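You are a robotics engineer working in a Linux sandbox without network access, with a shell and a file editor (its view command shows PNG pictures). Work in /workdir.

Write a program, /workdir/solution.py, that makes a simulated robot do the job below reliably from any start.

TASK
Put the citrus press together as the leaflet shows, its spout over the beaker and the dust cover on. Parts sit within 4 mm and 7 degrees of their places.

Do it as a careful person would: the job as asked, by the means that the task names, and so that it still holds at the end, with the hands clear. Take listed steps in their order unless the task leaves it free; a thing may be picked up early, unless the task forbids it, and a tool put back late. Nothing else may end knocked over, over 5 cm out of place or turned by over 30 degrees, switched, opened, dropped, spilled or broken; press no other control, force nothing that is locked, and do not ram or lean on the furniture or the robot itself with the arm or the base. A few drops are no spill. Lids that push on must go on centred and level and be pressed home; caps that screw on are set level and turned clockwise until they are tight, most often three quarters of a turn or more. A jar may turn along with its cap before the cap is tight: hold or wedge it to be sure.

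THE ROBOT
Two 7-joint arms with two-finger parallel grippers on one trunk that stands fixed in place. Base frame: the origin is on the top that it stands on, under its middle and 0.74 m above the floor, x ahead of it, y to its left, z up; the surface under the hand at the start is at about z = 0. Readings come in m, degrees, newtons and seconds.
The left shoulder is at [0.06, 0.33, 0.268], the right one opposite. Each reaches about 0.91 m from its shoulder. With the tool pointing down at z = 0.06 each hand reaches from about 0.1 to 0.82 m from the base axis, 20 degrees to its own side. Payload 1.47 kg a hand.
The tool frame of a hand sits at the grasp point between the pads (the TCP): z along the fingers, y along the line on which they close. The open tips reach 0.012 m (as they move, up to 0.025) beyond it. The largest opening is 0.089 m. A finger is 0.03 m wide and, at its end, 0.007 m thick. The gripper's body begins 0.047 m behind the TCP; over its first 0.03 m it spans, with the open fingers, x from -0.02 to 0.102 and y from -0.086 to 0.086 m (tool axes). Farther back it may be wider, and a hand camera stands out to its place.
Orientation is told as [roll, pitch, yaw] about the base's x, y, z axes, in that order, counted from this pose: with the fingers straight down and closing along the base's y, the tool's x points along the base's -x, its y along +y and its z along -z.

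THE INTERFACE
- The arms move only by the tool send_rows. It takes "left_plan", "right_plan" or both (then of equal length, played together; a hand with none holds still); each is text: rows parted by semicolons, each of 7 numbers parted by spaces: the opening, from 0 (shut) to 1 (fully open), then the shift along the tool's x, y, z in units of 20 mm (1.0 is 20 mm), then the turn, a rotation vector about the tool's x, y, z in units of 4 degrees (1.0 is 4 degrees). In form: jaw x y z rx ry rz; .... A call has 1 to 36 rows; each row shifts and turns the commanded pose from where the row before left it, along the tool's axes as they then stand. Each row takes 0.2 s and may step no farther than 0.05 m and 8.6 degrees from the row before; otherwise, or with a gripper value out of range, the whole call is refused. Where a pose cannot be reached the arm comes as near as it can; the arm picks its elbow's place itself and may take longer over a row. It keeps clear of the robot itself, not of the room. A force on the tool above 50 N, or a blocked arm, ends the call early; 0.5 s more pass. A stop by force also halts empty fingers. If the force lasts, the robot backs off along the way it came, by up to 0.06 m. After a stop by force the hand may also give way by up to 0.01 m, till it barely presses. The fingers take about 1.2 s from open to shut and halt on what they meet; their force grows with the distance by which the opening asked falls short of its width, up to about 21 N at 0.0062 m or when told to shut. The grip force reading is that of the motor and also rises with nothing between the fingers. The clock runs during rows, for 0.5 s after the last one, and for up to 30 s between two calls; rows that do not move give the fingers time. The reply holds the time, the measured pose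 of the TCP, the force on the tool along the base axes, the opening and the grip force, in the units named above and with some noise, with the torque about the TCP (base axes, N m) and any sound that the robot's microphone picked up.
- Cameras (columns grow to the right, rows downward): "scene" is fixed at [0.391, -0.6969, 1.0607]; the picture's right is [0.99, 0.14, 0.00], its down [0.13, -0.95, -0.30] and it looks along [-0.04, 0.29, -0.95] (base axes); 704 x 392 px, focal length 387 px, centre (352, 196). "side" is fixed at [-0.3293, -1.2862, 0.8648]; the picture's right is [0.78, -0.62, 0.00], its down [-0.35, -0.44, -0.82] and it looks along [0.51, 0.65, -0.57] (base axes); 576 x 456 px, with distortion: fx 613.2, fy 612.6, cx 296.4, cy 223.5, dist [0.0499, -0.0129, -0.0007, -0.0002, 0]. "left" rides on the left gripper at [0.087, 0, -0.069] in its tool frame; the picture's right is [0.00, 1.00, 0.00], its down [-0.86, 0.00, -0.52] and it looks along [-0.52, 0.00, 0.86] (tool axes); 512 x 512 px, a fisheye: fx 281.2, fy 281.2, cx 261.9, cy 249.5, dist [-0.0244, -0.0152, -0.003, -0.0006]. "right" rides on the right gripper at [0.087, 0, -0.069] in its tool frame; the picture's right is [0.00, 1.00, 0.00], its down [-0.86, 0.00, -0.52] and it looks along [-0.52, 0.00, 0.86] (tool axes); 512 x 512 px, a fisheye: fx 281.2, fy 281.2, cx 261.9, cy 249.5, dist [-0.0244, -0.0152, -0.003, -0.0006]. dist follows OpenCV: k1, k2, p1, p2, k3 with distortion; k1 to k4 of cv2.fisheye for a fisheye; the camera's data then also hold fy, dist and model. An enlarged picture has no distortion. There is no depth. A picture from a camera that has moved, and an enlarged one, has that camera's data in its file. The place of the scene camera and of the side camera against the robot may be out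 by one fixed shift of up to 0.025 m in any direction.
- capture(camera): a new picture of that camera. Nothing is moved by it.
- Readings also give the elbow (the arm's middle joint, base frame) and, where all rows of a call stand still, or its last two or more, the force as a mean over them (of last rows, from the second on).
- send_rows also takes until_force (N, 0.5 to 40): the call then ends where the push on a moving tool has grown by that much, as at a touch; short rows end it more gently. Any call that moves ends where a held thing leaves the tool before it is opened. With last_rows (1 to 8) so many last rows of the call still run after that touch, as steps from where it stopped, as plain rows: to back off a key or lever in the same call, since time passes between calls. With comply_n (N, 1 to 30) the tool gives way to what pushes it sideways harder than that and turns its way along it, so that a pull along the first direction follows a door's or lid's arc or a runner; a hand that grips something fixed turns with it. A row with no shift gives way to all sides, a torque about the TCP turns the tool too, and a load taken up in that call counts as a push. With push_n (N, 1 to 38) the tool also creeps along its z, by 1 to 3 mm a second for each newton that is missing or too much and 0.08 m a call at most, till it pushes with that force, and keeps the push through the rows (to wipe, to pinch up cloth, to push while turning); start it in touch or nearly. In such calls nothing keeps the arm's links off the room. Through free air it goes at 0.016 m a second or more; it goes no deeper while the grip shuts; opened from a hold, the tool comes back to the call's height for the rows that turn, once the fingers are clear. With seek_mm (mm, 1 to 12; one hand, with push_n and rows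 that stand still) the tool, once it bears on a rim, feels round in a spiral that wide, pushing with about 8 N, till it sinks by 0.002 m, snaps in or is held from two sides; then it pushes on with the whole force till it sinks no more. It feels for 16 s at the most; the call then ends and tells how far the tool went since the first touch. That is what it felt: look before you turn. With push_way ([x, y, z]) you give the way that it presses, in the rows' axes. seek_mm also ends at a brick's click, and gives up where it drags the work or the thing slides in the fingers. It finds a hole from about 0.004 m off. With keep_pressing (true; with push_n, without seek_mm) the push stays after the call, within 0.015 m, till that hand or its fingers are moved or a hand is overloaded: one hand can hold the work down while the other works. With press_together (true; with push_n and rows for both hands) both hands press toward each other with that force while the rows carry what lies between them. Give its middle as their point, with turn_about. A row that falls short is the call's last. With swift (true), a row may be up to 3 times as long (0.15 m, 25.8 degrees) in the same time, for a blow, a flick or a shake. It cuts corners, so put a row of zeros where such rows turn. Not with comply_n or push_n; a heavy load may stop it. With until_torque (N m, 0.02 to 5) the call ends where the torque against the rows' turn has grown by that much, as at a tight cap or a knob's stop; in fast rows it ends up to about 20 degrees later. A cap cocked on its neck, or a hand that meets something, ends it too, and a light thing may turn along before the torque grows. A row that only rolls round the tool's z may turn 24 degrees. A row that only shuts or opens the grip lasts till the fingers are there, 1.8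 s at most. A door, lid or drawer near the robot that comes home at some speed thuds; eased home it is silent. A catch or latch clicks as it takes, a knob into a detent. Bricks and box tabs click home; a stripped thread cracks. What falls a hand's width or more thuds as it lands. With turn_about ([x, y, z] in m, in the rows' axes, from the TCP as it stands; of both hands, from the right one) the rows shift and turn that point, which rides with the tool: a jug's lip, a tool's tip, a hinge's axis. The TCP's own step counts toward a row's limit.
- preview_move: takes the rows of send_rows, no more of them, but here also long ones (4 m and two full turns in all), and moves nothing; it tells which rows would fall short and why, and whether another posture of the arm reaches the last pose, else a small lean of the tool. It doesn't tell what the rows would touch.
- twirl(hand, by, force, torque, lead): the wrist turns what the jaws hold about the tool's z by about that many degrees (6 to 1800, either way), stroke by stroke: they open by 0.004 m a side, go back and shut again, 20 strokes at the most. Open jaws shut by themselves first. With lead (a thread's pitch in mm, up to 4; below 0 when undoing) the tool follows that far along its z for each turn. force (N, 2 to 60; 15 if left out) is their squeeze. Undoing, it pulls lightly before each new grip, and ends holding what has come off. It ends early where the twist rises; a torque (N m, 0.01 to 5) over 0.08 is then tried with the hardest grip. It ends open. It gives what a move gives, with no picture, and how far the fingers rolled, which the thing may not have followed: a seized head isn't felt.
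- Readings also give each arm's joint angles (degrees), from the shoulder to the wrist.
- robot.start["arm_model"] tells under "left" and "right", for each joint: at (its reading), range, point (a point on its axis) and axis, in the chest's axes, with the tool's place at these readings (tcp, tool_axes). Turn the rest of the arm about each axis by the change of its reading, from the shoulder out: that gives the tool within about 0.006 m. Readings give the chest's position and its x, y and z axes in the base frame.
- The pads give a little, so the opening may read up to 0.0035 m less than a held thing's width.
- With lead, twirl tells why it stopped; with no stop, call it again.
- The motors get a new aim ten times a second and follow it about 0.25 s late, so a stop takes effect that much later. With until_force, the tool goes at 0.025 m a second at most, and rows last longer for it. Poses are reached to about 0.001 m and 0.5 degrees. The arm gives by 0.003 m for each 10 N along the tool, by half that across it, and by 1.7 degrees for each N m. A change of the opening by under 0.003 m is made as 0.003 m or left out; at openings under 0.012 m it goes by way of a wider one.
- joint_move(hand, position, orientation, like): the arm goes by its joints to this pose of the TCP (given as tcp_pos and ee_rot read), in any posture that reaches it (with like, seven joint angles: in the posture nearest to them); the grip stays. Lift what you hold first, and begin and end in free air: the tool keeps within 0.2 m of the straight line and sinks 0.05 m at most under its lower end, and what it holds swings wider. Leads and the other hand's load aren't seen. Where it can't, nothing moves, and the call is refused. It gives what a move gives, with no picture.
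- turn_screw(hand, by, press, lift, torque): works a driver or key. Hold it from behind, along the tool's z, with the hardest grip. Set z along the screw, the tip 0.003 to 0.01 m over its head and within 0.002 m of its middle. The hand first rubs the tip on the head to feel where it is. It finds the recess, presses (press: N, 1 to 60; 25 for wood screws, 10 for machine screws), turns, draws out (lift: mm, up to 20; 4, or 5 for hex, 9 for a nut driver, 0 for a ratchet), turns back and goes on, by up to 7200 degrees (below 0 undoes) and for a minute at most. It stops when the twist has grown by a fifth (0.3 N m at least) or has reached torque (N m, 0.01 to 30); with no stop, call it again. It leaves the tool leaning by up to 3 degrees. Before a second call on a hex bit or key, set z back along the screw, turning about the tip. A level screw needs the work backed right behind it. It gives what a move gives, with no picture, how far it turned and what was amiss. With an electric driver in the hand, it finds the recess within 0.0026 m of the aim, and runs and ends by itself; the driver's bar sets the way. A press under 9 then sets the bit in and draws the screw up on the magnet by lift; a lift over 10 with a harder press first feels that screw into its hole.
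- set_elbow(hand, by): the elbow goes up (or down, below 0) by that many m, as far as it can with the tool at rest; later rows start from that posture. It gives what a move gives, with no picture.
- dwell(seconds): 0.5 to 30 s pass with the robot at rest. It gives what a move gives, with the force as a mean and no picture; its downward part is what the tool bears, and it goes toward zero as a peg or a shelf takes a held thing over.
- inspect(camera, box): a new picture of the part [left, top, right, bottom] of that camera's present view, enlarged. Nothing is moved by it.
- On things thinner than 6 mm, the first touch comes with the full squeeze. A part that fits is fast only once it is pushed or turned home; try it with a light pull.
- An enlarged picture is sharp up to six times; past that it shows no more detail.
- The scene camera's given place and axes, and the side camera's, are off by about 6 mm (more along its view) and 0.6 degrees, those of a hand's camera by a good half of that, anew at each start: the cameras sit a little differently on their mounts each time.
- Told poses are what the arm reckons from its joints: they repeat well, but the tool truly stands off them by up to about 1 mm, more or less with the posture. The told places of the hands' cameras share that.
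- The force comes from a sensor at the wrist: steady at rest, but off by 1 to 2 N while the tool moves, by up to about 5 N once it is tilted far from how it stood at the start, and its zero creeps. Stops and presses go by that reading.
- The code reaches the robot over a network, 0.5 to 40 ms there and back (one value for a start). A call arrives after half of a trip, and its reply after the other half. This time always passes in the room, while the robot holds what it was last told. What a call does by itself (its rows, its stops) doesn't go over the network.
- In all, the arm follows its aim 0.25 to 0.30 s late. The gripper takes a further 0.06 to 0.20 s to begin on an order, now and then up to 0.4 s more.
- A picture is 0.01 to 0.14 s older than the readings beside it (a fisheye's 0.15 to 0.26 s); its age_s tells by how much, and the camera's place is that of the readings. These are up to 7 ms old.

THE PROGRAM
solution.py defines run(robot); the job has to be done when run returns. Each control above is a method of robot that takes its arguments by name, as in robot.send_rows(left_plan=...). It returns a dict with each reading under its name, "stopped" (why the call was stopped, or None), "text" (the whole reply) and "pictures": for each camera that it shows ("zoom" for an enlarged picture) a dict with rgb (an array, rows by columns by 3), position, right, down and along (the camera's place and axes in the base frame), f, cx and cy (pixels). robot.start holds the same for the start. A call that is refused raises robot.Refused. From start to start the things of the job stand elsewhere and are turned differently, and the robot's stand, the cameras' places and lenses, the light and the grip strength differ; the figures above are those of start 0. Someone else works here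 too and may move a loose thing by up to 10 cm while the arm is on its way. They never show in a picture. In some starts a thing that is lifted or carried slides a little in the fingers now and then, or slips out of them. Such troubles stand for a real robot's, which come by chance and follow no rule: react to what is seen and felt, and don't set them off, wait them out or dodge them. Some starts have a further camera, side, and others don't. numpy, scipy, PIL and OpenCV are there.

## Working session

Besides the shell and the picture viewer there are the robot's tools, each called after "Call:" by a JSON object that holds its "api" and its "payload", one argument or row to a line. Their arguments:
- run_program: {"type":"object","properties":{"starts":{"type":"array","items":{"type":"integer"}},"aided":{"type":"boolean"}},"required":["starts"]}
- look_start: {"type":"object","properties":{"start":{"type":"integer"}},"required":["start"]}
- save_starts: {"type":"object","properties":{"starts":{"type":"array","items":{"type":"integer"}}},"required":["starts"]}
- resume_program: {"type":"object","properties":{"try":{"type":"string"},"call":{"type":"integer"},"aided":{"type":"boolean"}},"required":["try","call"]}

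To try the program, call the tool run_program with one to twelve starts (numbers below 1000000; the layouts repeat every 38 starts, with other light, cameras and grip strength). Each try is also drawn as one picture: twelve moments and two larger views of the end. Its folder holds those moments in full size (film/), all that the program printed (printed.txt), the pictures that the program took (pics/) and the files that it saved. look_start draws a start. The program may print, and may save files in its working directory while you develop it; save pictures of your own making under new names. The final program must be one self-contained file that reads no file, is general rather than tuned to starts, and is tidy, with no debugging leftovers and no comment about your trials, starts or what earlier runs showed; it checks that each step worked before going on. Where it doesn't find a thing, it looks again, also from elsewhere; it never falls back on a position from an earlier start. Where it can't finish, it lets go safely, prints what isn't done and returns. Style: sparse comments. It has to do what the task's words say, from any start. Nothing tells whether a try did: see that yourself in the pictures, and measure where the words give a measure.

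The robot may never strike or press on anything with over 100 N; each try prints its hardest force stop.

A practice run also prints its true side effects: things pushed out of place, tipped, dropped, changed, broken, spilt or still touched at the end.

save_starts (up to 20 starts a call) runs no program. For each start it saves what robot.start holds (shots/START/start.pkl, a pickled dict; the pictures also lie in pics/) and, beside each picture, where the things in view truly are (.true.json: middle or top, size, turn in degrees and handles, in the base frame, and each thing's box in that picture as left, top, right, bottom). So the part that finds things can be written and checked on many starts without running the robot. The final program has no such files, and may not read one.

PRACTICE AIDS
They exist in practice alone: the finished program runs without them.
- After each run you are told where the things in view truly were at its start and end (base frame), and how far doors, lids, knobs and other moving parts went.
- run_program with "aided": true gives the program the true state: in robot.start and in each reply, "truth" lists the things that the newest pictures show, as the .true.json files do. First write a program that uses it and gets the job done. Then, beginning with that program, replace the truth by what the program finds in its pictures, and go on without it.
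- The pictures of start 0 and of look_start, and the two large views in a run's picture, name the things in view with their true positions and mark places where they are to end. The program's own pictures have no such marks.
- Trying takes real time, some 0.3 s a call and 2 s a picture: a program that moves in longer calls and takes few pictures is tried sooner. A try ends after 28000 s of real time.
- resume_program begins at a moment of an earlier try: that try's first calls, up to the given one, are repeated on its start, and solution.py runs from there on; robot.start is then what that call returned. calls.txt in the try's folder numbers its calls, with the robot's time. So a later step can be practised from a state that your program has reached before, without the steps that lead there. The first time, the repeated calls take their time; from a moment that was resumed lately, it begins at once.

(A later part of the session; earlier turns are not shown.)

```bash
cd /workdir && cat src/40_arm.py src/45_plan.py
```

```text
# ---------------------------------------------------------------- the arms

SHOULDER = {'left': np.array([0.06, 0.33, 0.268]), 'right': np.array([0.06, -0.33, 0.268])}
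OUTWARD = {'left': 1, 'right': -1}
OTHER = {'left': 'right', 'right': 'left'}
UPPER_ARM, FOREARM, WRIST_OFFSET, HAND_LENGTH = 0.2977, 0.3511, 0.076, 0.247
FULL_OPENING = 0.0888
DOWN = np.diag([-1.0, 1, -1, 1])
STILL = [0.0] * 6


def tool(x, y, z, yaw, lean=0.0):
    """A pose with the fingers down; a positive lean raises the camera."""
    return frame(x, y, z, yaw) @ DOWN @ turn('y', lean)


def heading(T):
    return math.degrees(math.atan2(-T[0, 1], T[1, 1]))


def bearing(side, T):
    """Distance and direction of the tool from the shoulder, and the wrist's turn (0 to 360) against that."""
    d = T[:2, 3] - SHOULDER[side][:2]
    azimuth = math.degrees(math.atan2(d[1], d[0]))
    return norm(d), azimuth, (heading(T) - azimuth) % 360


def around(side, r, azimuth, z, wrist, lean=0.0):
    x, y = SHOULDER[side][:2] + r * np.array([math.cos(math.radians(azimuth)), math.sin(math.radians(azimuth))])
    return tool(x, y, z, azimuth + wrist, lean)


def wrist_centre(side, T):
    """The wrist's centre as seen from the shoulder, for an arm that lies in an upright plane."""
    p = T[:3, 3] - HAND_LENGTH * T[:3, 2] - SHOULDER[side]
    out = np.array([p[0], p[1], 0])
    out = out - T[:3, 2] * (out @ T[:3, 2])
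    return p - WRIST_OFFSET * out / (norm(out) + 1e-9)


def plain_posture(side, T):
    """Joint angles with the elbow up and the arm in one upright plane."""
    w = wrist_centre(side, T)
    d = np.clip(norm(w), 0.14, 0.647)
    inner = math.acos((UPPER_ARM ** 2 + d * d - FOREARM ** 2) / (2 * UPPER_ARM * d))
    j2 = math.degrees(math.atan2(norm(w[:2]), w[2]) - inner) - 10.2
    j4 = math.degrees(math.acos((d * d - UPPER_ARM ** 2 - FOREARM ** 2) / (2 * UPPER_ARM * FOREARM))) + 22.9
    azimuth = math.degrees(math.atan2(w[1], w[0]))
    pitch = math.degrees(math.atan2(T[:2, 2] @ w[:2] / norm(w[:2]), -T[2, 2]))
    j7 = (heading(T) - azimuth) % 360 - 180
    return [round(v, 1) for v in (-OUTWARD[side] * azimuth, j2, 0, j4, 0, 180 - j2 - j4 - pitch, OUTWARD[side] * j7)]


def strain(side, T):
    """0 for a pose that comes easily to the arm, more towards its limits, infinite beyond them."""
    w = wrist_centre(side, T)
    twisted = max(abs(bearing(side, T)[2] - 180), abs(plain_posture(side, T)[6]))
    if not 0.11 < norm(w) < 0.638 or twisted > 155 or norm(w[:2]) < 0.06:
        return math.inf
    return 1.5 * ramp(norm(w), 0.2, 0.11) + ramp(norm(w), 0.57, 0.64) + ramp(twisted, 100, 160) + twisted / 1000


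def between(A, B, s):
    T = A @ twist([0, 0, 0, *(s * Rotation.from_matrix(A[:3, :3].T @ B[:3, :3]).as_rotvec())])
    T[:3, 3] = A[:3, 3] + s * (B[:3, 3] - A[:3, 3])
    return T


def sweep(side, A, B):
    """Poses after A up to B that go round the shoulder and keep the wrist within its range."""
    ends = [np.array([*bearing(side, T)[:2], T[2, 3], bearing(side, T)[2]]) for T in (A, B)]
    leans = [inv(around(side, *e)) @ T for e, T in zip(ends, (A, B))]
    d = ends[1] - ends[0]
    n = int(max(gap(A, B)[0] / 0.028, abs(d[1] + d[3]) / 7.5, abs(d[3]) / 12, gap(*leans)[1] / 5)) + 1
    return [around(side, *(ends[0] + d * i / n)) @ between(*leans, i / n) for i in range(1, n + 1)]


def drawn_in(side, T):
    """A like pose at an easy distance from the shoulder and from the rest of the robot."""
    r, azimuth, wrist = bearing(side, T)
    for away in range(0, 90, 5):
        U = around(side, np.clip(r, 0.26, 0.54), azimuth + OUTWARD[side] * away, 0, wrist)
        if min(norm(U[:2, 3]), norm(U[:2, 3] - SHOULDER[OTHER[side]][:2])) > 0.23:
            break
    return U @ inv(around(side, r, azimuth, 0, wrist)) @ T


def backed(T, dz):
    """The tool drawn up by dz in the plane of its pads."""
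    up = np.array([0, 0, 1.0]) - T[2, 1] * T[:3, 1]
    return frame(*(dz * up / up[2])) @ T


class Arm:
    def __init__(self, robot, side):
        self.robot, self.side = robot, side
        self.reading = robot.start
        self.opening = FULL_OPENING
        self.mount, self.calibrated, self.parked, self.glare = np.eye(4), False, False, 0.0
        self.lens = robot.start['pictures'][side]
        self.camera = inv(self.pose) @ View(self.lens).told

    def read(self, name):
        return np.array(self.reading[self.side + '_' + name], float)

    @property
    def pose(self):
        T = frame(*self.read('tcp_pos'))
        T[:3, :3] = Rotation.from_euler('xyz', self.read('ee_rot'), degrees=True).as_matrix() @ DOWN[:3, :3]
        return T

    @property
    def width(self):
        return float(np.clip(self.read('gripper_width'), 0, FULL_OPENING))

    @property
    def handicap(self):
        return 0.25 * self.parked + 0.3 * (not self.calibrated) + 2 * self.glare

    def rows(self, poses, step, spin):
        rows, T = [], self.pose
        for goal in poses:
            d, a = gap(T, goal)
            n = max(1, math.ceil(d / step), math.ceil(a / spin))
            line = [between(T, goal, i / n) for i in range(n + 1)]
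            for A, B in zip(line, line[1:]):
                D = inv(A) @ B
                rows.append([*(D[:3, 3] / 0.02), *(Rotation.from_matrix(D[:3, :3]).as_rotvec(degrees=True) / 4)])
            T = goal
        return rows

    def plan(self, rows):
        jaw = min(1.0, self.opening / FULL_OPENING)
        return {self.side + '_plan': '; '.join(' '.join('%.4f' % v for v in (jaw, *row)) for row in rows)}

    def send(self, rows, **options):
        for i in range(0, len(rows), 36):
            self.reading = self.robot.send_rows(**self.plan(rows[i:i + 36]), **options)
            if self.reading['stopped']:
                break
        return self.reading['stopped']

    def move(self, poses, step=0.032, spin=8.0):
        return self.send(self.rows(poses, step, spin) + [STILL] * 2)

    def feel(self, T, force, step=0.005, **options):
        """Go slowly towards T and stop at a touch."""
        return self.send(self.rows([T], step, 2.0), until_force=force, **options)

    def can_follow(self, poses):
        poses = poses[::-1][::len(poses) // 30 + 1][::-1]
        try:
            return 'every row is in reach' in self.robot.preview_move(**self.plan(self.rows(poses, 10, 100)))['text']
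        except self.robot.Refused:
            return False

    def swing(self, T):
        """Go to T by the joints, into the plain posture."""
        angles = Rotation.from_matrix(T[:3, :3] @ DOWN[:3, :3]).as_euler('xyz', degrees=True)
        try:
            self.reading = self.robot.joint_move(hand=self.side, position=[float(v) for v in T[:3, 3]],
                                                 orientation=[float(v) for v in angles],
                                                 like=plain_posture(self.side, T))
        except self.robot.Refused:
            return False
        self.parked = False
        self.send([STILL] * 2)
        return gap(self.pose, T)[0] < 0.01

    def set_opening(self, opening):
        self.opening = min(opening, FULL_OPENING)
        return self.send([STILL] * 2)

    def view(self, picture):
        return View(picture, self.mount, [(gripper_shape(self.width), self.pose)], self.side)

    def picture(self):
        return self.view(self.robot.capture(camera=self.side)['pictures'][self.side])

    def close_up(self, points, margin=0.012):
        """An enlarged picture that holds the given points."""
        eye = View(self.lens)
        eye.told = self.pose @ self.camera
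        eye.set_mount(self.mount)
        uv = eye.project(points)
        middle = (uv.min(0) + uv.max(0)) / 2
        half = np.ptp(uv, axis=0).max() / 2 + margin * eye.scale(np.mean(points, 0))
        half = np.clip(half, eye.w / 12, eye.w / 3)
        middle = np.clip(middle, half, np.array([eye.w, eye.h]) - half)
        box = [int(round(v)) for v in (*(middle - half), *(middle + half))]
        return self.view(self.robot.inspect(camera=self.side, box=box)['pictures']['zoom'])


# ---------------------------------------------------------------- planning

PARKING = 115
MAST_AND_COLUMNS = [(0, 0, 0.07, 2), *((*SHOULDER[s][:2], 0.07, 2) for s in SIDES)]
ROBOT_POSTS = {OTHER[s]: np.array([*MAST_AND_COLUMNS, (*around(s, 0.075, OUTWARD[s] * (PARKING - 90), 0, 0)[:2, 3], 0.074, 2)])
               for s in SIDES}
FAR_LIMIT = 0.725
CRUISE = 0.11
LEANS = (0, -12, 12, -24, 24, -35, 35)
Grip = collections.namedtuple('Grip', 'side tool width opening lean')


def grips_from_above(pinches, leans):
    """(grip, turns): the tool in the part's frame, with the pads' lowest corner at the pinch's floor."""
    for pinch, lean in itertools.product(pinches, leans):
        R, side, width = DOWN @ turn('y', lean), -1 if lean > 0 else 1, pinch.width * MM
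        beside = 15 * math.cos(math.radians(lean)) if pinch.y else max(15 - 0.45 * abs(lean), 2)
        shift = np.array([-side * beside, pinch.y, pinch.floor]) * MM - apply(R, [side * 0.015, 0, tip_reach(width)])
        yield Grip(None, frame(*shift) @ R, width, min(FULL_OPENING, width + pinch.spread * MM), lean), pinch.yaws


def grips_from_side(waist, leans):
    """The same, with the waist somewhere near the end of the pads."""
    width = waist.width * MM
    for lean, offset, depth in itertools.product(leans, (-8, 0, 8), (4, 8)):
        G = frame(z=waist.z * MM) @ DOWN @ turn('y', lean) @ frame(offset * MM, 0, depth * MM - tip_reach(width))
        yield Grip(None, G, width, width + 0.016, lean), ANY_WAY


def grounded(name, T):
    return lifted(T, -apply(T, SHAPES[name].points)[:, 2].min())


def tipped(name, grip):
    """The part on the table, tipped about the pinch so that a steeply leaning hand stays clear."""
    tip = np.clip(grip.lean - np.clip(grip.lean, -35, 40), *np.array([-1, 1]) * WAISTS[name].tip) if name in WAISTS else 0
    return grounded(name, twist([0, 0, 0, *(-math.radians(tip) * grip.tool[:3, 1])])) if tip else np.eye(4)


def load_balls(name, hold):
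    P = SHAPES[name].points[::len(SHAPES[name].points) // 50 + 1]
    P = apply(hold, np.vstack([P, P[::2] * (0.5, 0.5, 1)]))
    return np.column_stack([P, np.full(len(P), 2 * MM)])


def post_distance(W, posts):
    if not len(posts):
        return np.full(W.shape[:-1], 1.0)
    out = np.hypot(W[..., 0, None] - posts[:, 0], W[..., 1, None] - posts[:, 1]) - posts[:, 2]
    up = W[..., 2, None] - posts[:, 3]
    return np.where((out > 0) & (up > 0), np.hypot(out, up), np.maximum(out, up)).min(-1)


def carried(poses, balls):
    poses = np.array(poses)
    return np.einsum('nij,mj->nmi', poses[:, :3, :3], balls[:, :3]) + poses[:, None, :3, 3]


def lowest(poses, balls):
    return (carried(poses, balls)[..., 2] - balls[:, 3]).min(1)


def cheapest(ways):
    return min((way[0] for way in ways), default=np.inf)


class Room:
    """What stands where: loose things in the robot's frame, fitted parts in that of the press's base."""

    def __init__(self):
        self.loose, self.fitted, self.easels, self.clutter = {}, {}, [], np.zeros((0, 2))
        self.span, self.refused = (0.0, 0.0), []

    def pose(self, name):
        return self.loose['base'] @ self.fitted[name] if name in self.fitted else self.loose[name]

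    def poses(self, without=()):
        return {n: self.pose(n) for n in (*self.loose, *self.fitted) if n not in without}

    def bodies(self, without=()):
        return [(SHAPES[n], T) for n, T in self.poses(without).items()]

    def seat(self, name):
        return self.loose['base'] @ seat_of(name)

    def press(self):
        return ['base', *self.fitted]

    def assembly(self):
        return Group([(SHAPES['base'], np.eye(4)), *((SHAPES[n], T) for n, T in self.fitted.items())])

    def posts(self, without=()):
        """Upright cylinders (x, y, radius, top) that cover the things on the table."""
        posts = [(*p, 0.007, 0.09) for p in self.clutter]
        for name, T in self.poses(without).items():
            if name in POSTS and tilt_of(T) < 8:
                posts += [(*apply(T, [x * MM, y * MM, 0])[:2], r * MM, T[2, 3] + top * MM) for x, y, r, top in POSTS[name]]
            else:
                P, middle = apply(T, SHAPES[name].points), apply(T, SHAPES[name].middle)
                posts.append((*middle[:2], norm(P[:, :2] - middle[:2]).max(), P[:, 2].max()))
        return np.array(posts).reshape(-1, 4)

    def relief(self, name):
        """Posts as above, but thin ones that follow the form of what is close to the part."""
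        p = self.loose[name][:3, 3]
        near = {n: T for n, T in self.poses([name]).items() if norm(T[:2, 3] - p[:2]) < 0.17}
        G = grid(p - 0.3, p + 0.3, 3 * MM).reshape(-1, 3)
        eye = np.array([*p[:2], 20])
        top = eye[2] * (1 - depth_to([(SHAPES[n], T) for n, T in near.items()], eye, (G - eye) / norm(G - eye)[:, None]) / norm(G - eye))
        return np.vstack([self.posts([name, *near]), np.column_stack([G[:, :2], np.full(len(G), 1.5 * MM), top])[top > 0]])

    def over_things(self, poses, balls, posts):
        """For each pose, the room between the balls and the posts or the easels."""
        W = carried(poses, balls)
        near = ((posts[:, :2] > W.min((0, 1))[:2] - 0.15) & (posts[:, :2] < W.max((0, 1))[:2] + 0.15)).all(1)
        d = post_distance(W, posts[near])
        for easel in self.easels:
            x, y, z = np.moveaxis(apply(inv(easel), W), -1, 0)
            out = np.stack([abs(x) - 0.215, np.maximum(z - 0.268, 0.5 * z - 0.866 * y - 0.006)], -1)
            d = np.minimum(d, np.where((out > 0).all(-1), norm(out), out.max(-1)))
        return (d - balls[:, 3]).min(1)

    def beside_walls(self, side, poses, balls):
        W = carried(poses, balls)
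        return (np.minimum(post_distance(W, ROBOT_POSTS[side]), FAR_LIMIT - W[..., 0]) - balls[:, 3]).min(1)

    def costs(self, side, poses, opening, rise, posts):
        """How awkward it is for the hand to come down to each pose from the given height above it."""
        cost = np.array([max(strain(side, T), strain(side, backed(T, rise))) + abs(T[2, 1]) * 4
                         if T[2, 2] < -0.3 and abs(T[2, 1]) < 0.65 else np.inf for T in poses])
        able, balls = np.flatnonzero(np.isfinite(cost)), gripper_balls(opening)
        if len(able):
            ends = [poses[i] for i in able]
            room = np.minimum(self.beside_walls(side, ends, balls), lowest(ends, balls[LINKS]))
            for dz in (0, 0.015, 0.04) if max(abs(T[2, 1]) for T in ends) > 0.08 else (0,):
                way = [backed(T, dz) for T in ends]
                room = np.minimum(room, self.over_things(way, balls, posts[posts[:, 3] > lowest(way, balls).min()]))
            cost[able] += np.where(room > 0, 4 * ramp(room, 0.004, 0) + 2 * ramp(room, 0.025, 0) ** 2 + 0.3 * ramp(room, 0.06, 0), np.inf)
        for U in (U for s, U in self.refused if s == side):
            for i in able:
                angle = gap(poses[i], U)[1]
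                cost[i] += ramp(norm(poses[i][:2, 3] - U[:2, 3]), 0.16, 0.08) * (0.3 + 1.2 * ramp(angle, 50, 10) + 4 * (angle < 5))
        return cost

    def seat_costs(self, side, name, poses, width):
        rise = (SEATS[name].entry - SEATS[name].z) * MM + 0.025
        posts = self.posts([name, 'dish'] if SEATS[name].y else [name, *self.press()])
        turns = (0, 50, 100) if name == 'small cone' else (0,)
        return np.max([self.costs(side, [spun(T, a) for T in poses], width + 0.01, rise, posts) for a in turns], 0)

    def takes(self, name, start, posts, kinds):
        """For each hand and kind of grip that can take the part at start: its grips by their turn, with their costs."""
        for kind, yaws in kinds:
            balls = gripper_balls(kind.width)
            if (norm(apply(kind.tool, balls[PALM, None, :3]) - SHAPES[name].points) < balls[PALM, 3:]).any():
                continue
            level = math.degrees(math.atan2(start[2, 1], start[2, 0])) if yaws is ANY_WAY and tilt_of(start) > 5 else 0
            tools = [frame(yaw=level + yaw) @ kind.tool for yaw in yaws]
            poses = [start @ T for T in tools]
            extra = abs(kind.lean) / 50 + 0.5 * (kind.opening > 0.08) + np.array([tilt_of(T @ DOWN) / 50 for T in poses])
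            extra += np.where(lowest(poses, balls[FINGERS]) > 1.5 * MM, (name == 'paddle') * abs(wrap(np.array(yaws), 180)) / 50, np.inf)
            for side in SIDES if np.isfinite(extra).any() else ():
                cost = extra + self.costs(side, poses, kind.opening, CRUISE, posts)
                grips = {yaw: (c, kind._replace(side=side, tool=T)) for yaw, c, T in zip(yaws, cost, tools) if np.isfinite(c)}
                if grips:
                    yield kind._replace(side=side), grips

    def put_costs(self, grip, places, posts):
        poses = [T @ grip.tool for T in places]
        clear = lowest(poses, gripper_balls(grip.width)[FINGERS]) > MM
        return np.where(clear, self.costs(grip.side, poses, grip.width + 0.012, CRUISE, posts), np.inf)

    def ways_to_seat(self, name, start, posts):
        period = SEATS[name].period // 15
        for kind, grips in self.takes(name, start, posts, grips_from_above(PINCHES[name], LEANS[:3])):
            put = self.seat_costs(kind.side, name, [self.seat(name) @ frame(yaw=a) @ kind.tool for a in ANY_WAY], kind.width)
            yield from ((cost + put[yaw // 15 % period::period].min(), grip, None) for yaw, (cost, grip) in grips.items())

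    def ways_to_stand(self, name, start, posts, spots):
        """Ways to stand the part on one of the (cost, spot) places."""
        others = self.posts([name])
        kinds = [*grips_from_above(PINCHES[name] + SPARE_PINCHES.get(name, []), LEANS)] if tilt_of(start) < 80 else []
        if name in WAISTS and tilt_of(start) > 45:
            kinds += grips_from_side(WAISTS[name], (-75, -65, -55, -45, 45, 55, 65, 75, 85))
        for kind, grips in self.takes(name, start, posts, kinds):
            rest = tipped(name, kind)
            put, spot = min(((self.put_costs(kind, [spot @ frame(yaw=a) @ rest for a in ANY_WAY], others).min() + further, spot)
                             for further, spot in spots), key=lambda p: p[0], default=(np.inf, None))
            yield from ((cost + put + 1.5, grip, spot) for cost, grip in grips.values())

    def ways_to_lay(self, name, start, posts, spots):
        """Ways to lay a fallen part down again, turned so that it can be stood up from there."""
        others, lying = self.posts([name]), grounded(name, frame(*-apply(start, SHAPES[name].middle)) @ start)
        places = [spot @ frame(yaw=yaw) @ lying for _, spot in spots[:4] for yaw in range(0, 360, 60)]
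        onward = np.array([cheapest(self.ways_to_stand(name, T, others, spots[:1])) for T in places])
        leans = np.round(tilt_of(start) + np.array([-24, 0, 24]))
        for _, grips in self.takes(name, start, posts, grips_from_side(WAISTS[name], [*leans, *-leans])):
            cost, grip = min(grips.values(), key=lambda g: g[0])
            put = self.put_costs(grip, places, others) + onward
            yield cost + put.min(), grip, places[np.argmin(put)]

    def free_spots(self, name, near):
        """Bare places on the table, the roomy ones between the press and the given pose first."""
        G = grid((0.16, self.span[0]), (0.52, self.span[1]), 0.02).reshape(-1, 3)
        ball = np.array([[0, 0, 0, norm(SHAPES[name].points[:, :2]).max()]])
        poses = [frame(*p) for p in G]
        room = self.over_things(poses, ball, np.vstack([self.posts([name]), MAST_AND_COLUMNS + np.array([0, 0, 0.11, 0])]) + (0, 0, 0, 1))
        cost = 3 * ramp(room, 0.06, 0.01) + 2 * norm(G - self.loose['base'][:3, 3]) + 2 * norm(G - near[:3, 3])
        spots = []
        for i in np.argsort(cost):
            if room[i] > 0.015 and all(norm(G[i] - T[:3, 3]) > 0.07 for T in spots):
                spots.append(poses[i])
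        return spots

    def ways(self, name, handicap, aside):
        """(cost, grip, place), best first: straight to the seat with no place, or to a place to go on from."""
        start, others = self.loose[name], self.posts([name])
        posts = others if stands(start) else self.relief(name)
        ways = [] if aside or tilt_of(start) > 4 else [*self.ways_to_seat(name, start, posts)]
        if cheapest(ways) > 2.5 + 3 * (not stands(start)):
            spots = [(min(cheapest(self.ways_to_seat(name, T, others)), 6), T) for T in self.free_spots(name, start)[:6]]
            ways += self.ways_to_stand(name, start, posts, spots)
            if cheapest(ways) > 8 and name in WAISTS and tilt_of(start) > 60:
                ways += self.ways_to_lay(name, start, posts, spots)
        return sorted((w for w in ways if np.isfinite(w[0])), key=lambda w: w[0] + handicap[w[1].side])

    def course(self, side, A, B, balls):
        """Poses from A to B that go round the robot, or None."""
        courses = [[A, B]]
        if gap(A, B)[0] > 0.08 or gap(A, B)[1] > 20:
            a, b = drawn_in(side, A), drawn_in(side, B)
            courses = [[A, *out, a, b, *back, B] for out, back in itertools.product(*(
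                ([], [frame(0.1) @ T], [frame(0.18) @ T]) for T in (A, B)))] + courses
        least = min(0, self.beside_walls(side, [A, B], balls).min()) - MM
        for margin in (0, 0.007):
            for stops in courses:
                poses = [A] + [T for a, b in zip(stops, stops[1:]) if max(gap(a, b)) > 1e-3 for T in sweep(side, a, b)]
                if self.beside_walls(side, poses, balls).min() > least - margin:
                    return poses
        return None

    def route(self, side, A, B, balls):
        """Poses from A to B that rise first and pass over everything, or None."""
        poses = self.course(side, A, B, balls)
        if not poses:
            return None
        posts, z = self.posts(), np.array([T[2, 3] for T in poses])
        need = np.maximum(z + CRUISE - lowest(poses, balls), min(A[2, 3], B[2, 3]))
        for _ in range(40):
            tight = self.over_things([lifted(T, dz) for T, dz in zip(poses, need - z)], balls, posts) < 0.018
            need += 0.01 * tight
            if not tight.any():
                break
        need = np.maximum(need, z)
        need = np.minimum(np.maximum.accumulate(need), np.maximum.accumulate(need[::-1])[::-1])
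        steps = abs(np.subtract.outer(np.arange(len(z)), np.arange(len(z))))
        need = (need - 0.016 * np.maximum(steps - 1, 0)).max(1)
        poses = [lifted(T, dz) for T, dz in zip(poses, need - z)]
        return poses[:1] + poses + poses[-1:] + [B]
```

```bash
cd /workdir && head -300 src/50_job.py
```

```text
# ---------------------------------------------------------------- the job

HIGH = 0.33
TRIES = 8
# where the hands look over the table from: distance and direction from the shoulder, and lean
STATIONS = [[(0.29, azimuth, 20) for azimuth in (-55, 0, 55)], [(0.46, azimuth, 0) for azimuth in (-45, 0, 45)]]
# the turns at which to try a part that does not go on, and the further turn to the middle of its play
KEY_TURNS = {'small cone': (np.arange(6.5, 100, 6.5), 3), 'bowl': ((2, -2, 4, -4, 0), 0)}


class Mishap(Exception):
    """A step did not work; a fresh look may mend it."""


class Blocked(Mishap):
    """The arm cannot go that way."""


class Load:
    """A part in the fingers: its pose in the tool's frame, and how a picture shows that."""

    def __init__(self, arm, name, grip, origin, view):
        self.arm, self.name, self.grip, self.origin, self.width = arm, name, grip, origin, arm.width
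        self.hold = inv(arm.pose) @ origin
        T, self.support = fit_held(view, name, arm.pose, self.hold, 0)
        self.bias = inv(origin) @ T

    @property
    def pose(self):
        return self.arm.pose @ self.hold

    def tool_for(self, place, above=0.0):
        return lifted(place @ inv(self.hold), above)

    def lost(self):
        return self.arm.width < 0.35 * self.width

    def look(self):
        """Follow a slide in the fingers; tells whether the part was made out."""
        hand = self.arm.pose
        tag('load ' + self.name)
        view = self.arm.close_up(apply(self.pose, SHAPES[self.name].points), 0.016)
        T, support = fit_held(view, self.name, hand, self.hold @ self.bias, self.support)
        hold = inv(hand) @ T @ inv(self.bias)
        note('load', self.name, '%.2f/%.2f' % (support, self.support), 'width %.1f' % (self.arm.width / MM), show(inv(self.hold) @ hold), err(self.name, hand @ hold))
        if support <= 0.55 * self.support:
            return False
        shift, angle = gap(hold, self.hold)
        if shift > MM or angle > 2:
            self.hold = hold
        return True


class Job:
    def __init__(self, robot):
        self.arms = {side: Arm(robot, side) for side in SIDES}
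        self.room = Room()
        self.load = None
        self.whereabouts = {}
        self.tries = collections.Counter()

    # ------------------------------------------------------------ getting about

    def check_load(self):
        if self.load and self.load.lost():
            raise Mishap('the %s slipped out of the fingers' % self.load.name)

    def move(self, arm, poses, **speed):
        stopped = arm.move(poses, **speed)
        self.check_load()
        if stopped:
            raise Mishap('the %s hand was stopped on its way' % arm.side)

    def go(self, arm, T, then=()):
        """Take the hand over everything to T, if it can also go on from there."""
        balls = gripper_balls(arm.width)
        if self.load:
            balls = np.vstack([balls, load_balls(self.load.name, self.load.hold)])
        poses = self.room.route(arm.side, arm.pose, T, balls)
        if not poses or not arm.can_follow([*poses, *then]):
            note('NOTE blocked', bool(poses), show(arm.pose), show(T))
            self.room.refused.append((arm.side, T))
            raise Blocked('the %s arm has no way there' % arm.side)
        self.move(arm, poses)

    def rise(self, arm):
        if arm.pose[2, 3] < HIGH - 0.01:
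            T = drawn_in(arm.side, arm.pose)
            try:
                self.go(arm, tool(*T[:2, 3], HIGH, heading(T)))
            except Blocked:
                self.move(arm, [lifted(arm.pose, 0.08), lifted(T, HIGH - T[2, 3])], step=0.015)

    def use(self, side):
        """The arm on that side, once the other one is out of its way."""
        other = self.arms[OTHER[side]]
        if not other.parked:
            self.rise(other)
            other.swing(around(other.side, 0.56, OUTWARD[other.side] * PARKING, 0.35, 180))
            other.parked = True
        return self.arms[side]

    def approach(self, arm, T, then=()):
        """Bring the empty hand to T, in the plain posture."""
        self.rise(arm)
        r, azimuth, wrist = bearing(arm.side, drawn_in(arm.side, T))
        arm.swing(around(arm.side, np.clip(r, 0.3, 0.48), azimuth, HIGH, wrist))
        self.go(arm, T, then)

    def vantages(self, arm, point, stands):
        """Pause at each (wrist's turn, height, step back, lean) over the point that the hand can get to."""
        azimuth, posts, travel = bearing(arm.side, frame(*point))[1], self.room.posts(), self.approach
        for wrist, height, back, lean in stands:
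            T = drawn_in(arm.side, tool(*point[:2], point[2] + height, azimuth + wrist, lean) @ frame(-back))
            poses = [lifted(T, dz) for dz in np.arange(0, 0.2, 0.03)]
            cost = self.room.costs(arm.side, poses, arm.opening, 0, posts) + 0.4 * np.arange(len(poses))
            try:
                if np.isfinite(cost).any():
                    travel(arm, poses[np.argmin(cost)])
                    travel = self.go
                    yield
            except Blocked:
                continue

    # ------------------------------------------------------------ looking

    def pictures(self, stations):
        views = []
        for side in sorted(SIDES, key=lambda s: self.arms[s].parked):
            arm = self.use(side)
            self.rise(arm)
            arm.opening = FULL_OPENING
            for r, azimuth, lean in stations:
                arm.swing(around(side, r, azimuth * OUTWARD[side], 0.36, 180, lean))
                tag('survey')
                views.append(arm.picture())
            arm.glare = views[-1].glare(grid((150, 80), (350, 280), 10)[..., :2]).mean()
        return views

    def match_cameras(self, views, groups):
        """Set the cameras' mounts roughly, so that their pictures of the same parts agree."""
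        sure = {name: g[0] for name, g in groups.items() if g and len(g[0]) > 1}
        if sure:
            calibrate([(v, name, fit_in_depth(v, SHAPES[name], T)[0]) for name, g in sure.items() for _, T, v in g],
                      {name: (SHAPES[name], g[0][1]) for name, g in sure.items()}, views)
        for view in views:
            self.arms[view.side].mount = view.mount

    def track_press(self, views):
        press, B = self.room.assembly(), self.room.loose['base']
        views = showing(views, B[:3, 3] + (0, 0, 0.05), ())
        moved = search(views, press, B, 0.12, 5 * MM, range(-40, 41, 8))[0][1]
        (_, old), (U, new) = (fit(views, press, T, reach=6 * MM) for T in (B, moved))
        note('track', old.round(2), new.round(2), show(inv(B) @ U), err('base', U))
        if new.sum() > 1.3 * old.sum() or new.sum() > 0.9 * old.sum() and gap(B, U)[0] > 8 * MM > gap(_, U)[0]:
            self.room.loose['base'] = U

    def survey(self, thorough=False):
        """Find the press and the parts that stand on the table; gives the pictures."""
        room, views, found = self.room, [], collections.defaultdict(list)
        tracked = any(arm.calibrated for arm in self.arms.values())
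        names = [n for n in PARTS if n not in room.fitted and n not in self.whereabouts and not (n == 'base' and tracked)]
        for stations in STATIONS:
            fresh = self.pictures(stations)
            views += fresh
            if tracked:
                self.track_press(views)
            hiding = room.bodies(room.loose.keys() - {'base'}) if tracked else []
            for name in names:
                found[name] += [f for view in fresh for f in detect(view, name, hiding)]
            groups = {name: clusters(name, found[name]) for name in names}
            if not room.loose:
                self.match_cameras(views, groups)
            best = {name: best_first(judge(views, name, g[0][1], 10 * MM, hiding) for g in groups[name][:4]) for name in names}
            room.loose.update({name: f[0][1] for name, f in best.items() if f and f[0][0] > 0.1})
            [note('found', n, [(round(float(q), 2), *T[:2, 3].round(2).tolist()) for q, T in f[:2]], bool(f) and err(n, f[0][1])) for n, f in best.items()]
            if not thorough and all(f and f[0][0] > 0.2 for f in best.values()):
                break
        if 'base' not in room.loose:
            raise Mishap('the base of the press was not found')
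        bodies = room.bodies()
        if not room.easels:
            room.easels = find_easels(views, bodies)
            across = [T[1, 3] for T in room.loose.values()]
            room.span = min(across), max(across)
        room.clutter = find_clutter(views, bodies + [(LEAFLET, T @ turn('x', -30)) for T in room.easels])
        return views

    def calibrate(self, arm):
        """Learn how the camera sits on the hand by looking at the press from several sides."""
        press, B, sightings = self.room.assembly(), self.room.loose['base'], []
        stands = (90, 0.18, 0, 10), (90, 0.08, 0.03, 0), (180, 0.09, 0, 0), (270, 0.08, 0.03, 0), (270, 0.18, 0, 10)
        for _ in self.vantages(arm, apply(B, press.middle), stands):
            tag('calib')
            view = arm.close_up(apply(B, press.points))
            U, support = fit_in_depth(view, press, search([view], press, B, 14 * MM, 2 * MM, (-3, 0, 3))[0][1])
            note('calib view', support.round(2), show(inv(B) @ U))
            if support[0] > FAIR:
                sightings.append((view, 'base', U))
        if len(sightings) < 2:
            raise Mishap('the %s hand does not see the press' % arm.side)
        B = spun(B, np.median([yaw_of(inv(B) @ U) for _, _, U in sightings]))
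        poses, support = calibrate(sightings, {'base': (press, B)}, [v for v, _, _ in sightings])
        note('calibrated', arm.side, support.round(2), show(sightings[0][0].mount), err('base', poses['base']))
        if np.median(support) < FAIR:
            raise Mishap('the press moved while it was looked at')
        arm.mount, arm.calibrated, self.room.loose['base'] = sightings[0][0].mount, True, poses['base']

    def look_round(self, point):
        """Pictures of the place from three sides, by the hand that is best for it."""
        T = frame(*point)
        arm = self.use(min(SIDES, key=lambda s: self.arms[s].handicap + 5 * gap(T, drawn_in(s, T))[0]))
        if not arm.calibrated:
            self.calibrate(arm)
        arm.opening = FULL_OPENING
        tag('round')
        return [arm.picture() for _ in self.vantages(arm, point, [(wrist, 0.14, 0, 0) for wrist in (70, 180, 290)])]

    def locate(self, name, point):
        """Look closely for the part, lying anyhow near the point; gives the best match's quality and pose."""
        views, hiding = self.look_round(point), self.room.bodies([name])
        spots = colour_spots(views, name, point - 0.1, point + 0.1, self.room.poses([name]))
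        found = [(0.0, None)]
        for p in [p for _, p in spots[:3]] + [point]:
            seeing = showing(views, p, ())
            if len(seeing) > 1 and found[0][0] < 0.45:
                found = best_first([*found, find_fallen(seeing, name, p, hiding)])
                note('  fallen', name, p.round(3), '%.2f' % found[0][0], found[0][1] is not None and pose_note(name, found[0][1]))
        q, T = found[0]
        if q and tilt_of(T) < 4 and abs(T[2, 3]) < 3 * MM:
            T = fit(views, SHAPES[name], upright(T), hiding)[0]
        return q, T

    def find_again(self, name, views):
        """Look for a part that has gone astray, first where its colour shows near its last place."""
        room, last = self.room, self.whereabouts[name]
        spots = colour_spots(views, name, *TABLE, room.poses([name]))
        spots = best_first((value / (1 + (norm(p[:2] - last[:2]) / 0.2) ** 2), p) for value, p in spots)
        note('spots', name, [(round(float(v), 2), *p.round(2).tolist()) for v, p in spots[:4]], last.round(2))
        points, visited, found = [p for _, p in spots[:4]], [], [(0.0, None)]
        for point in points[:1] + [last] + points[1:]:
            if found[0][0] < 0.35 and all(norm(point[:2] - p[:2]) > 0.06 for p in visited):
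                visited.append(point)
                found = best_first([*found, self.locate(name, point)])
        q, T = found[0]
        if q < 0.2:
            raise Mishap('the %s was not found' % name)
        note('LOCATED', name, '%.2f' % q, pose_note(name, T))
        room.loose[name] = T
        room.clutter = room.clutter[norm(room.clutter - apply(T, SHAPES[name].middle)[:2]) > SHAPES[name].radius + 0.03]
        del self.whereabouts[name]
        if all(n in room.fitted for n in itertools.takewhile(name.__ne__, SEATS)):
            self.accept(name, room.seat(name))

    def look_at(self, arm, name, radius, swing):
        T, shape, hiding = self.room.loose[name], SHAPES[name], self.room.bodies([name])
        tag('look ' + name)
        view = arm.close_up(apply(T, shape.points), radius + 0.006)
        yaws = range(-swing, swing + 1, 3) if len(PARTS[name].yaws) > 1 or tilt_of(T) > 30 else (0,)
        U, support = refind(view, shape, T, hiding, radius, yaws)
        U, key = fit_turn(view, name, U, hiding) if stands(T) else (U, 1)
        note('look', name, '%.2f/%.2f' % (support, key), show(inv(T) @ U), err(name, U))
        if min(support, key) < FAIR:
            raise Mishap('the %s is not where it was' % name)
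        self.room.loose[name] = U
        return U

    def find_seat(self, name):
        """The seat's pose, as what lies around it shows it to the hand that holds the load."""
        room, arm, anchor = self.room, self.load.arm, SEATS[name].anchor
        B, press = room.loose['base'], room.assembly()
        shape, offset = (FEATURES[anchor], np.eye(4)) if anchor in FEATURES else (SHAPES[anchor], room.fitted[anchor])
        hiding = [*room.bodies(room.press()), (SHAPES[name], self.load.pose)]
        tag('seat ' + name)
        view = arm.close_up(apply(B @ offset, shape.points), 0.06)
        U, support = refind(view, press, B, hiding, 6 * MM, sigma=STEADY)
        turned, more = refind(view, press, U, hiding, 10 * MM, range(-8, 9, 2))
        note('press', '%.2f/%.2f' % (support, more), show(inv(B) @ U), err('base', U))
        if more > support + 0.07:
            U, support = turned, more
            note('NOTE turned', err('base', U))
        if support < FAIR:
            raise Mishap('the press is not where it was')
        room.loose['base'] = U
        T, support = fit([view], shape, U @ offset, hiding + room.bodies([anchor]), STEADY, 2 * MM)
        note('  anchor', anchor, support.round(2), show(inv(U @ offset) @ T), err(anchor if anchor in SHAPES else 'base', T))
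        seat = U @ seat_of(name)
        if support[0] > FAIR:
            seat[:2, 3] = (T @ seat_of(name) if anchor in FEATURES else T)[:2, 3]
        return seat

    def accept(self, name, seat):
        """Count the part as fitted if it is on the seat."""
        room, period = self.room, SEATS[name].period
        D = inv(seat) @ room.loose[name]
        askew = abs(wrap(yaw_of(D), period)) if period > 15 else 0
        leeway = min(2.4 + 0.3 * self.tries[name], 3.6) * MM
        if norm(D[:2, 3]) < leeway and abs(D[2, 3]) < 1.8 * MM and tilt_of(D) < 1.8 and askew < 4.5:
```

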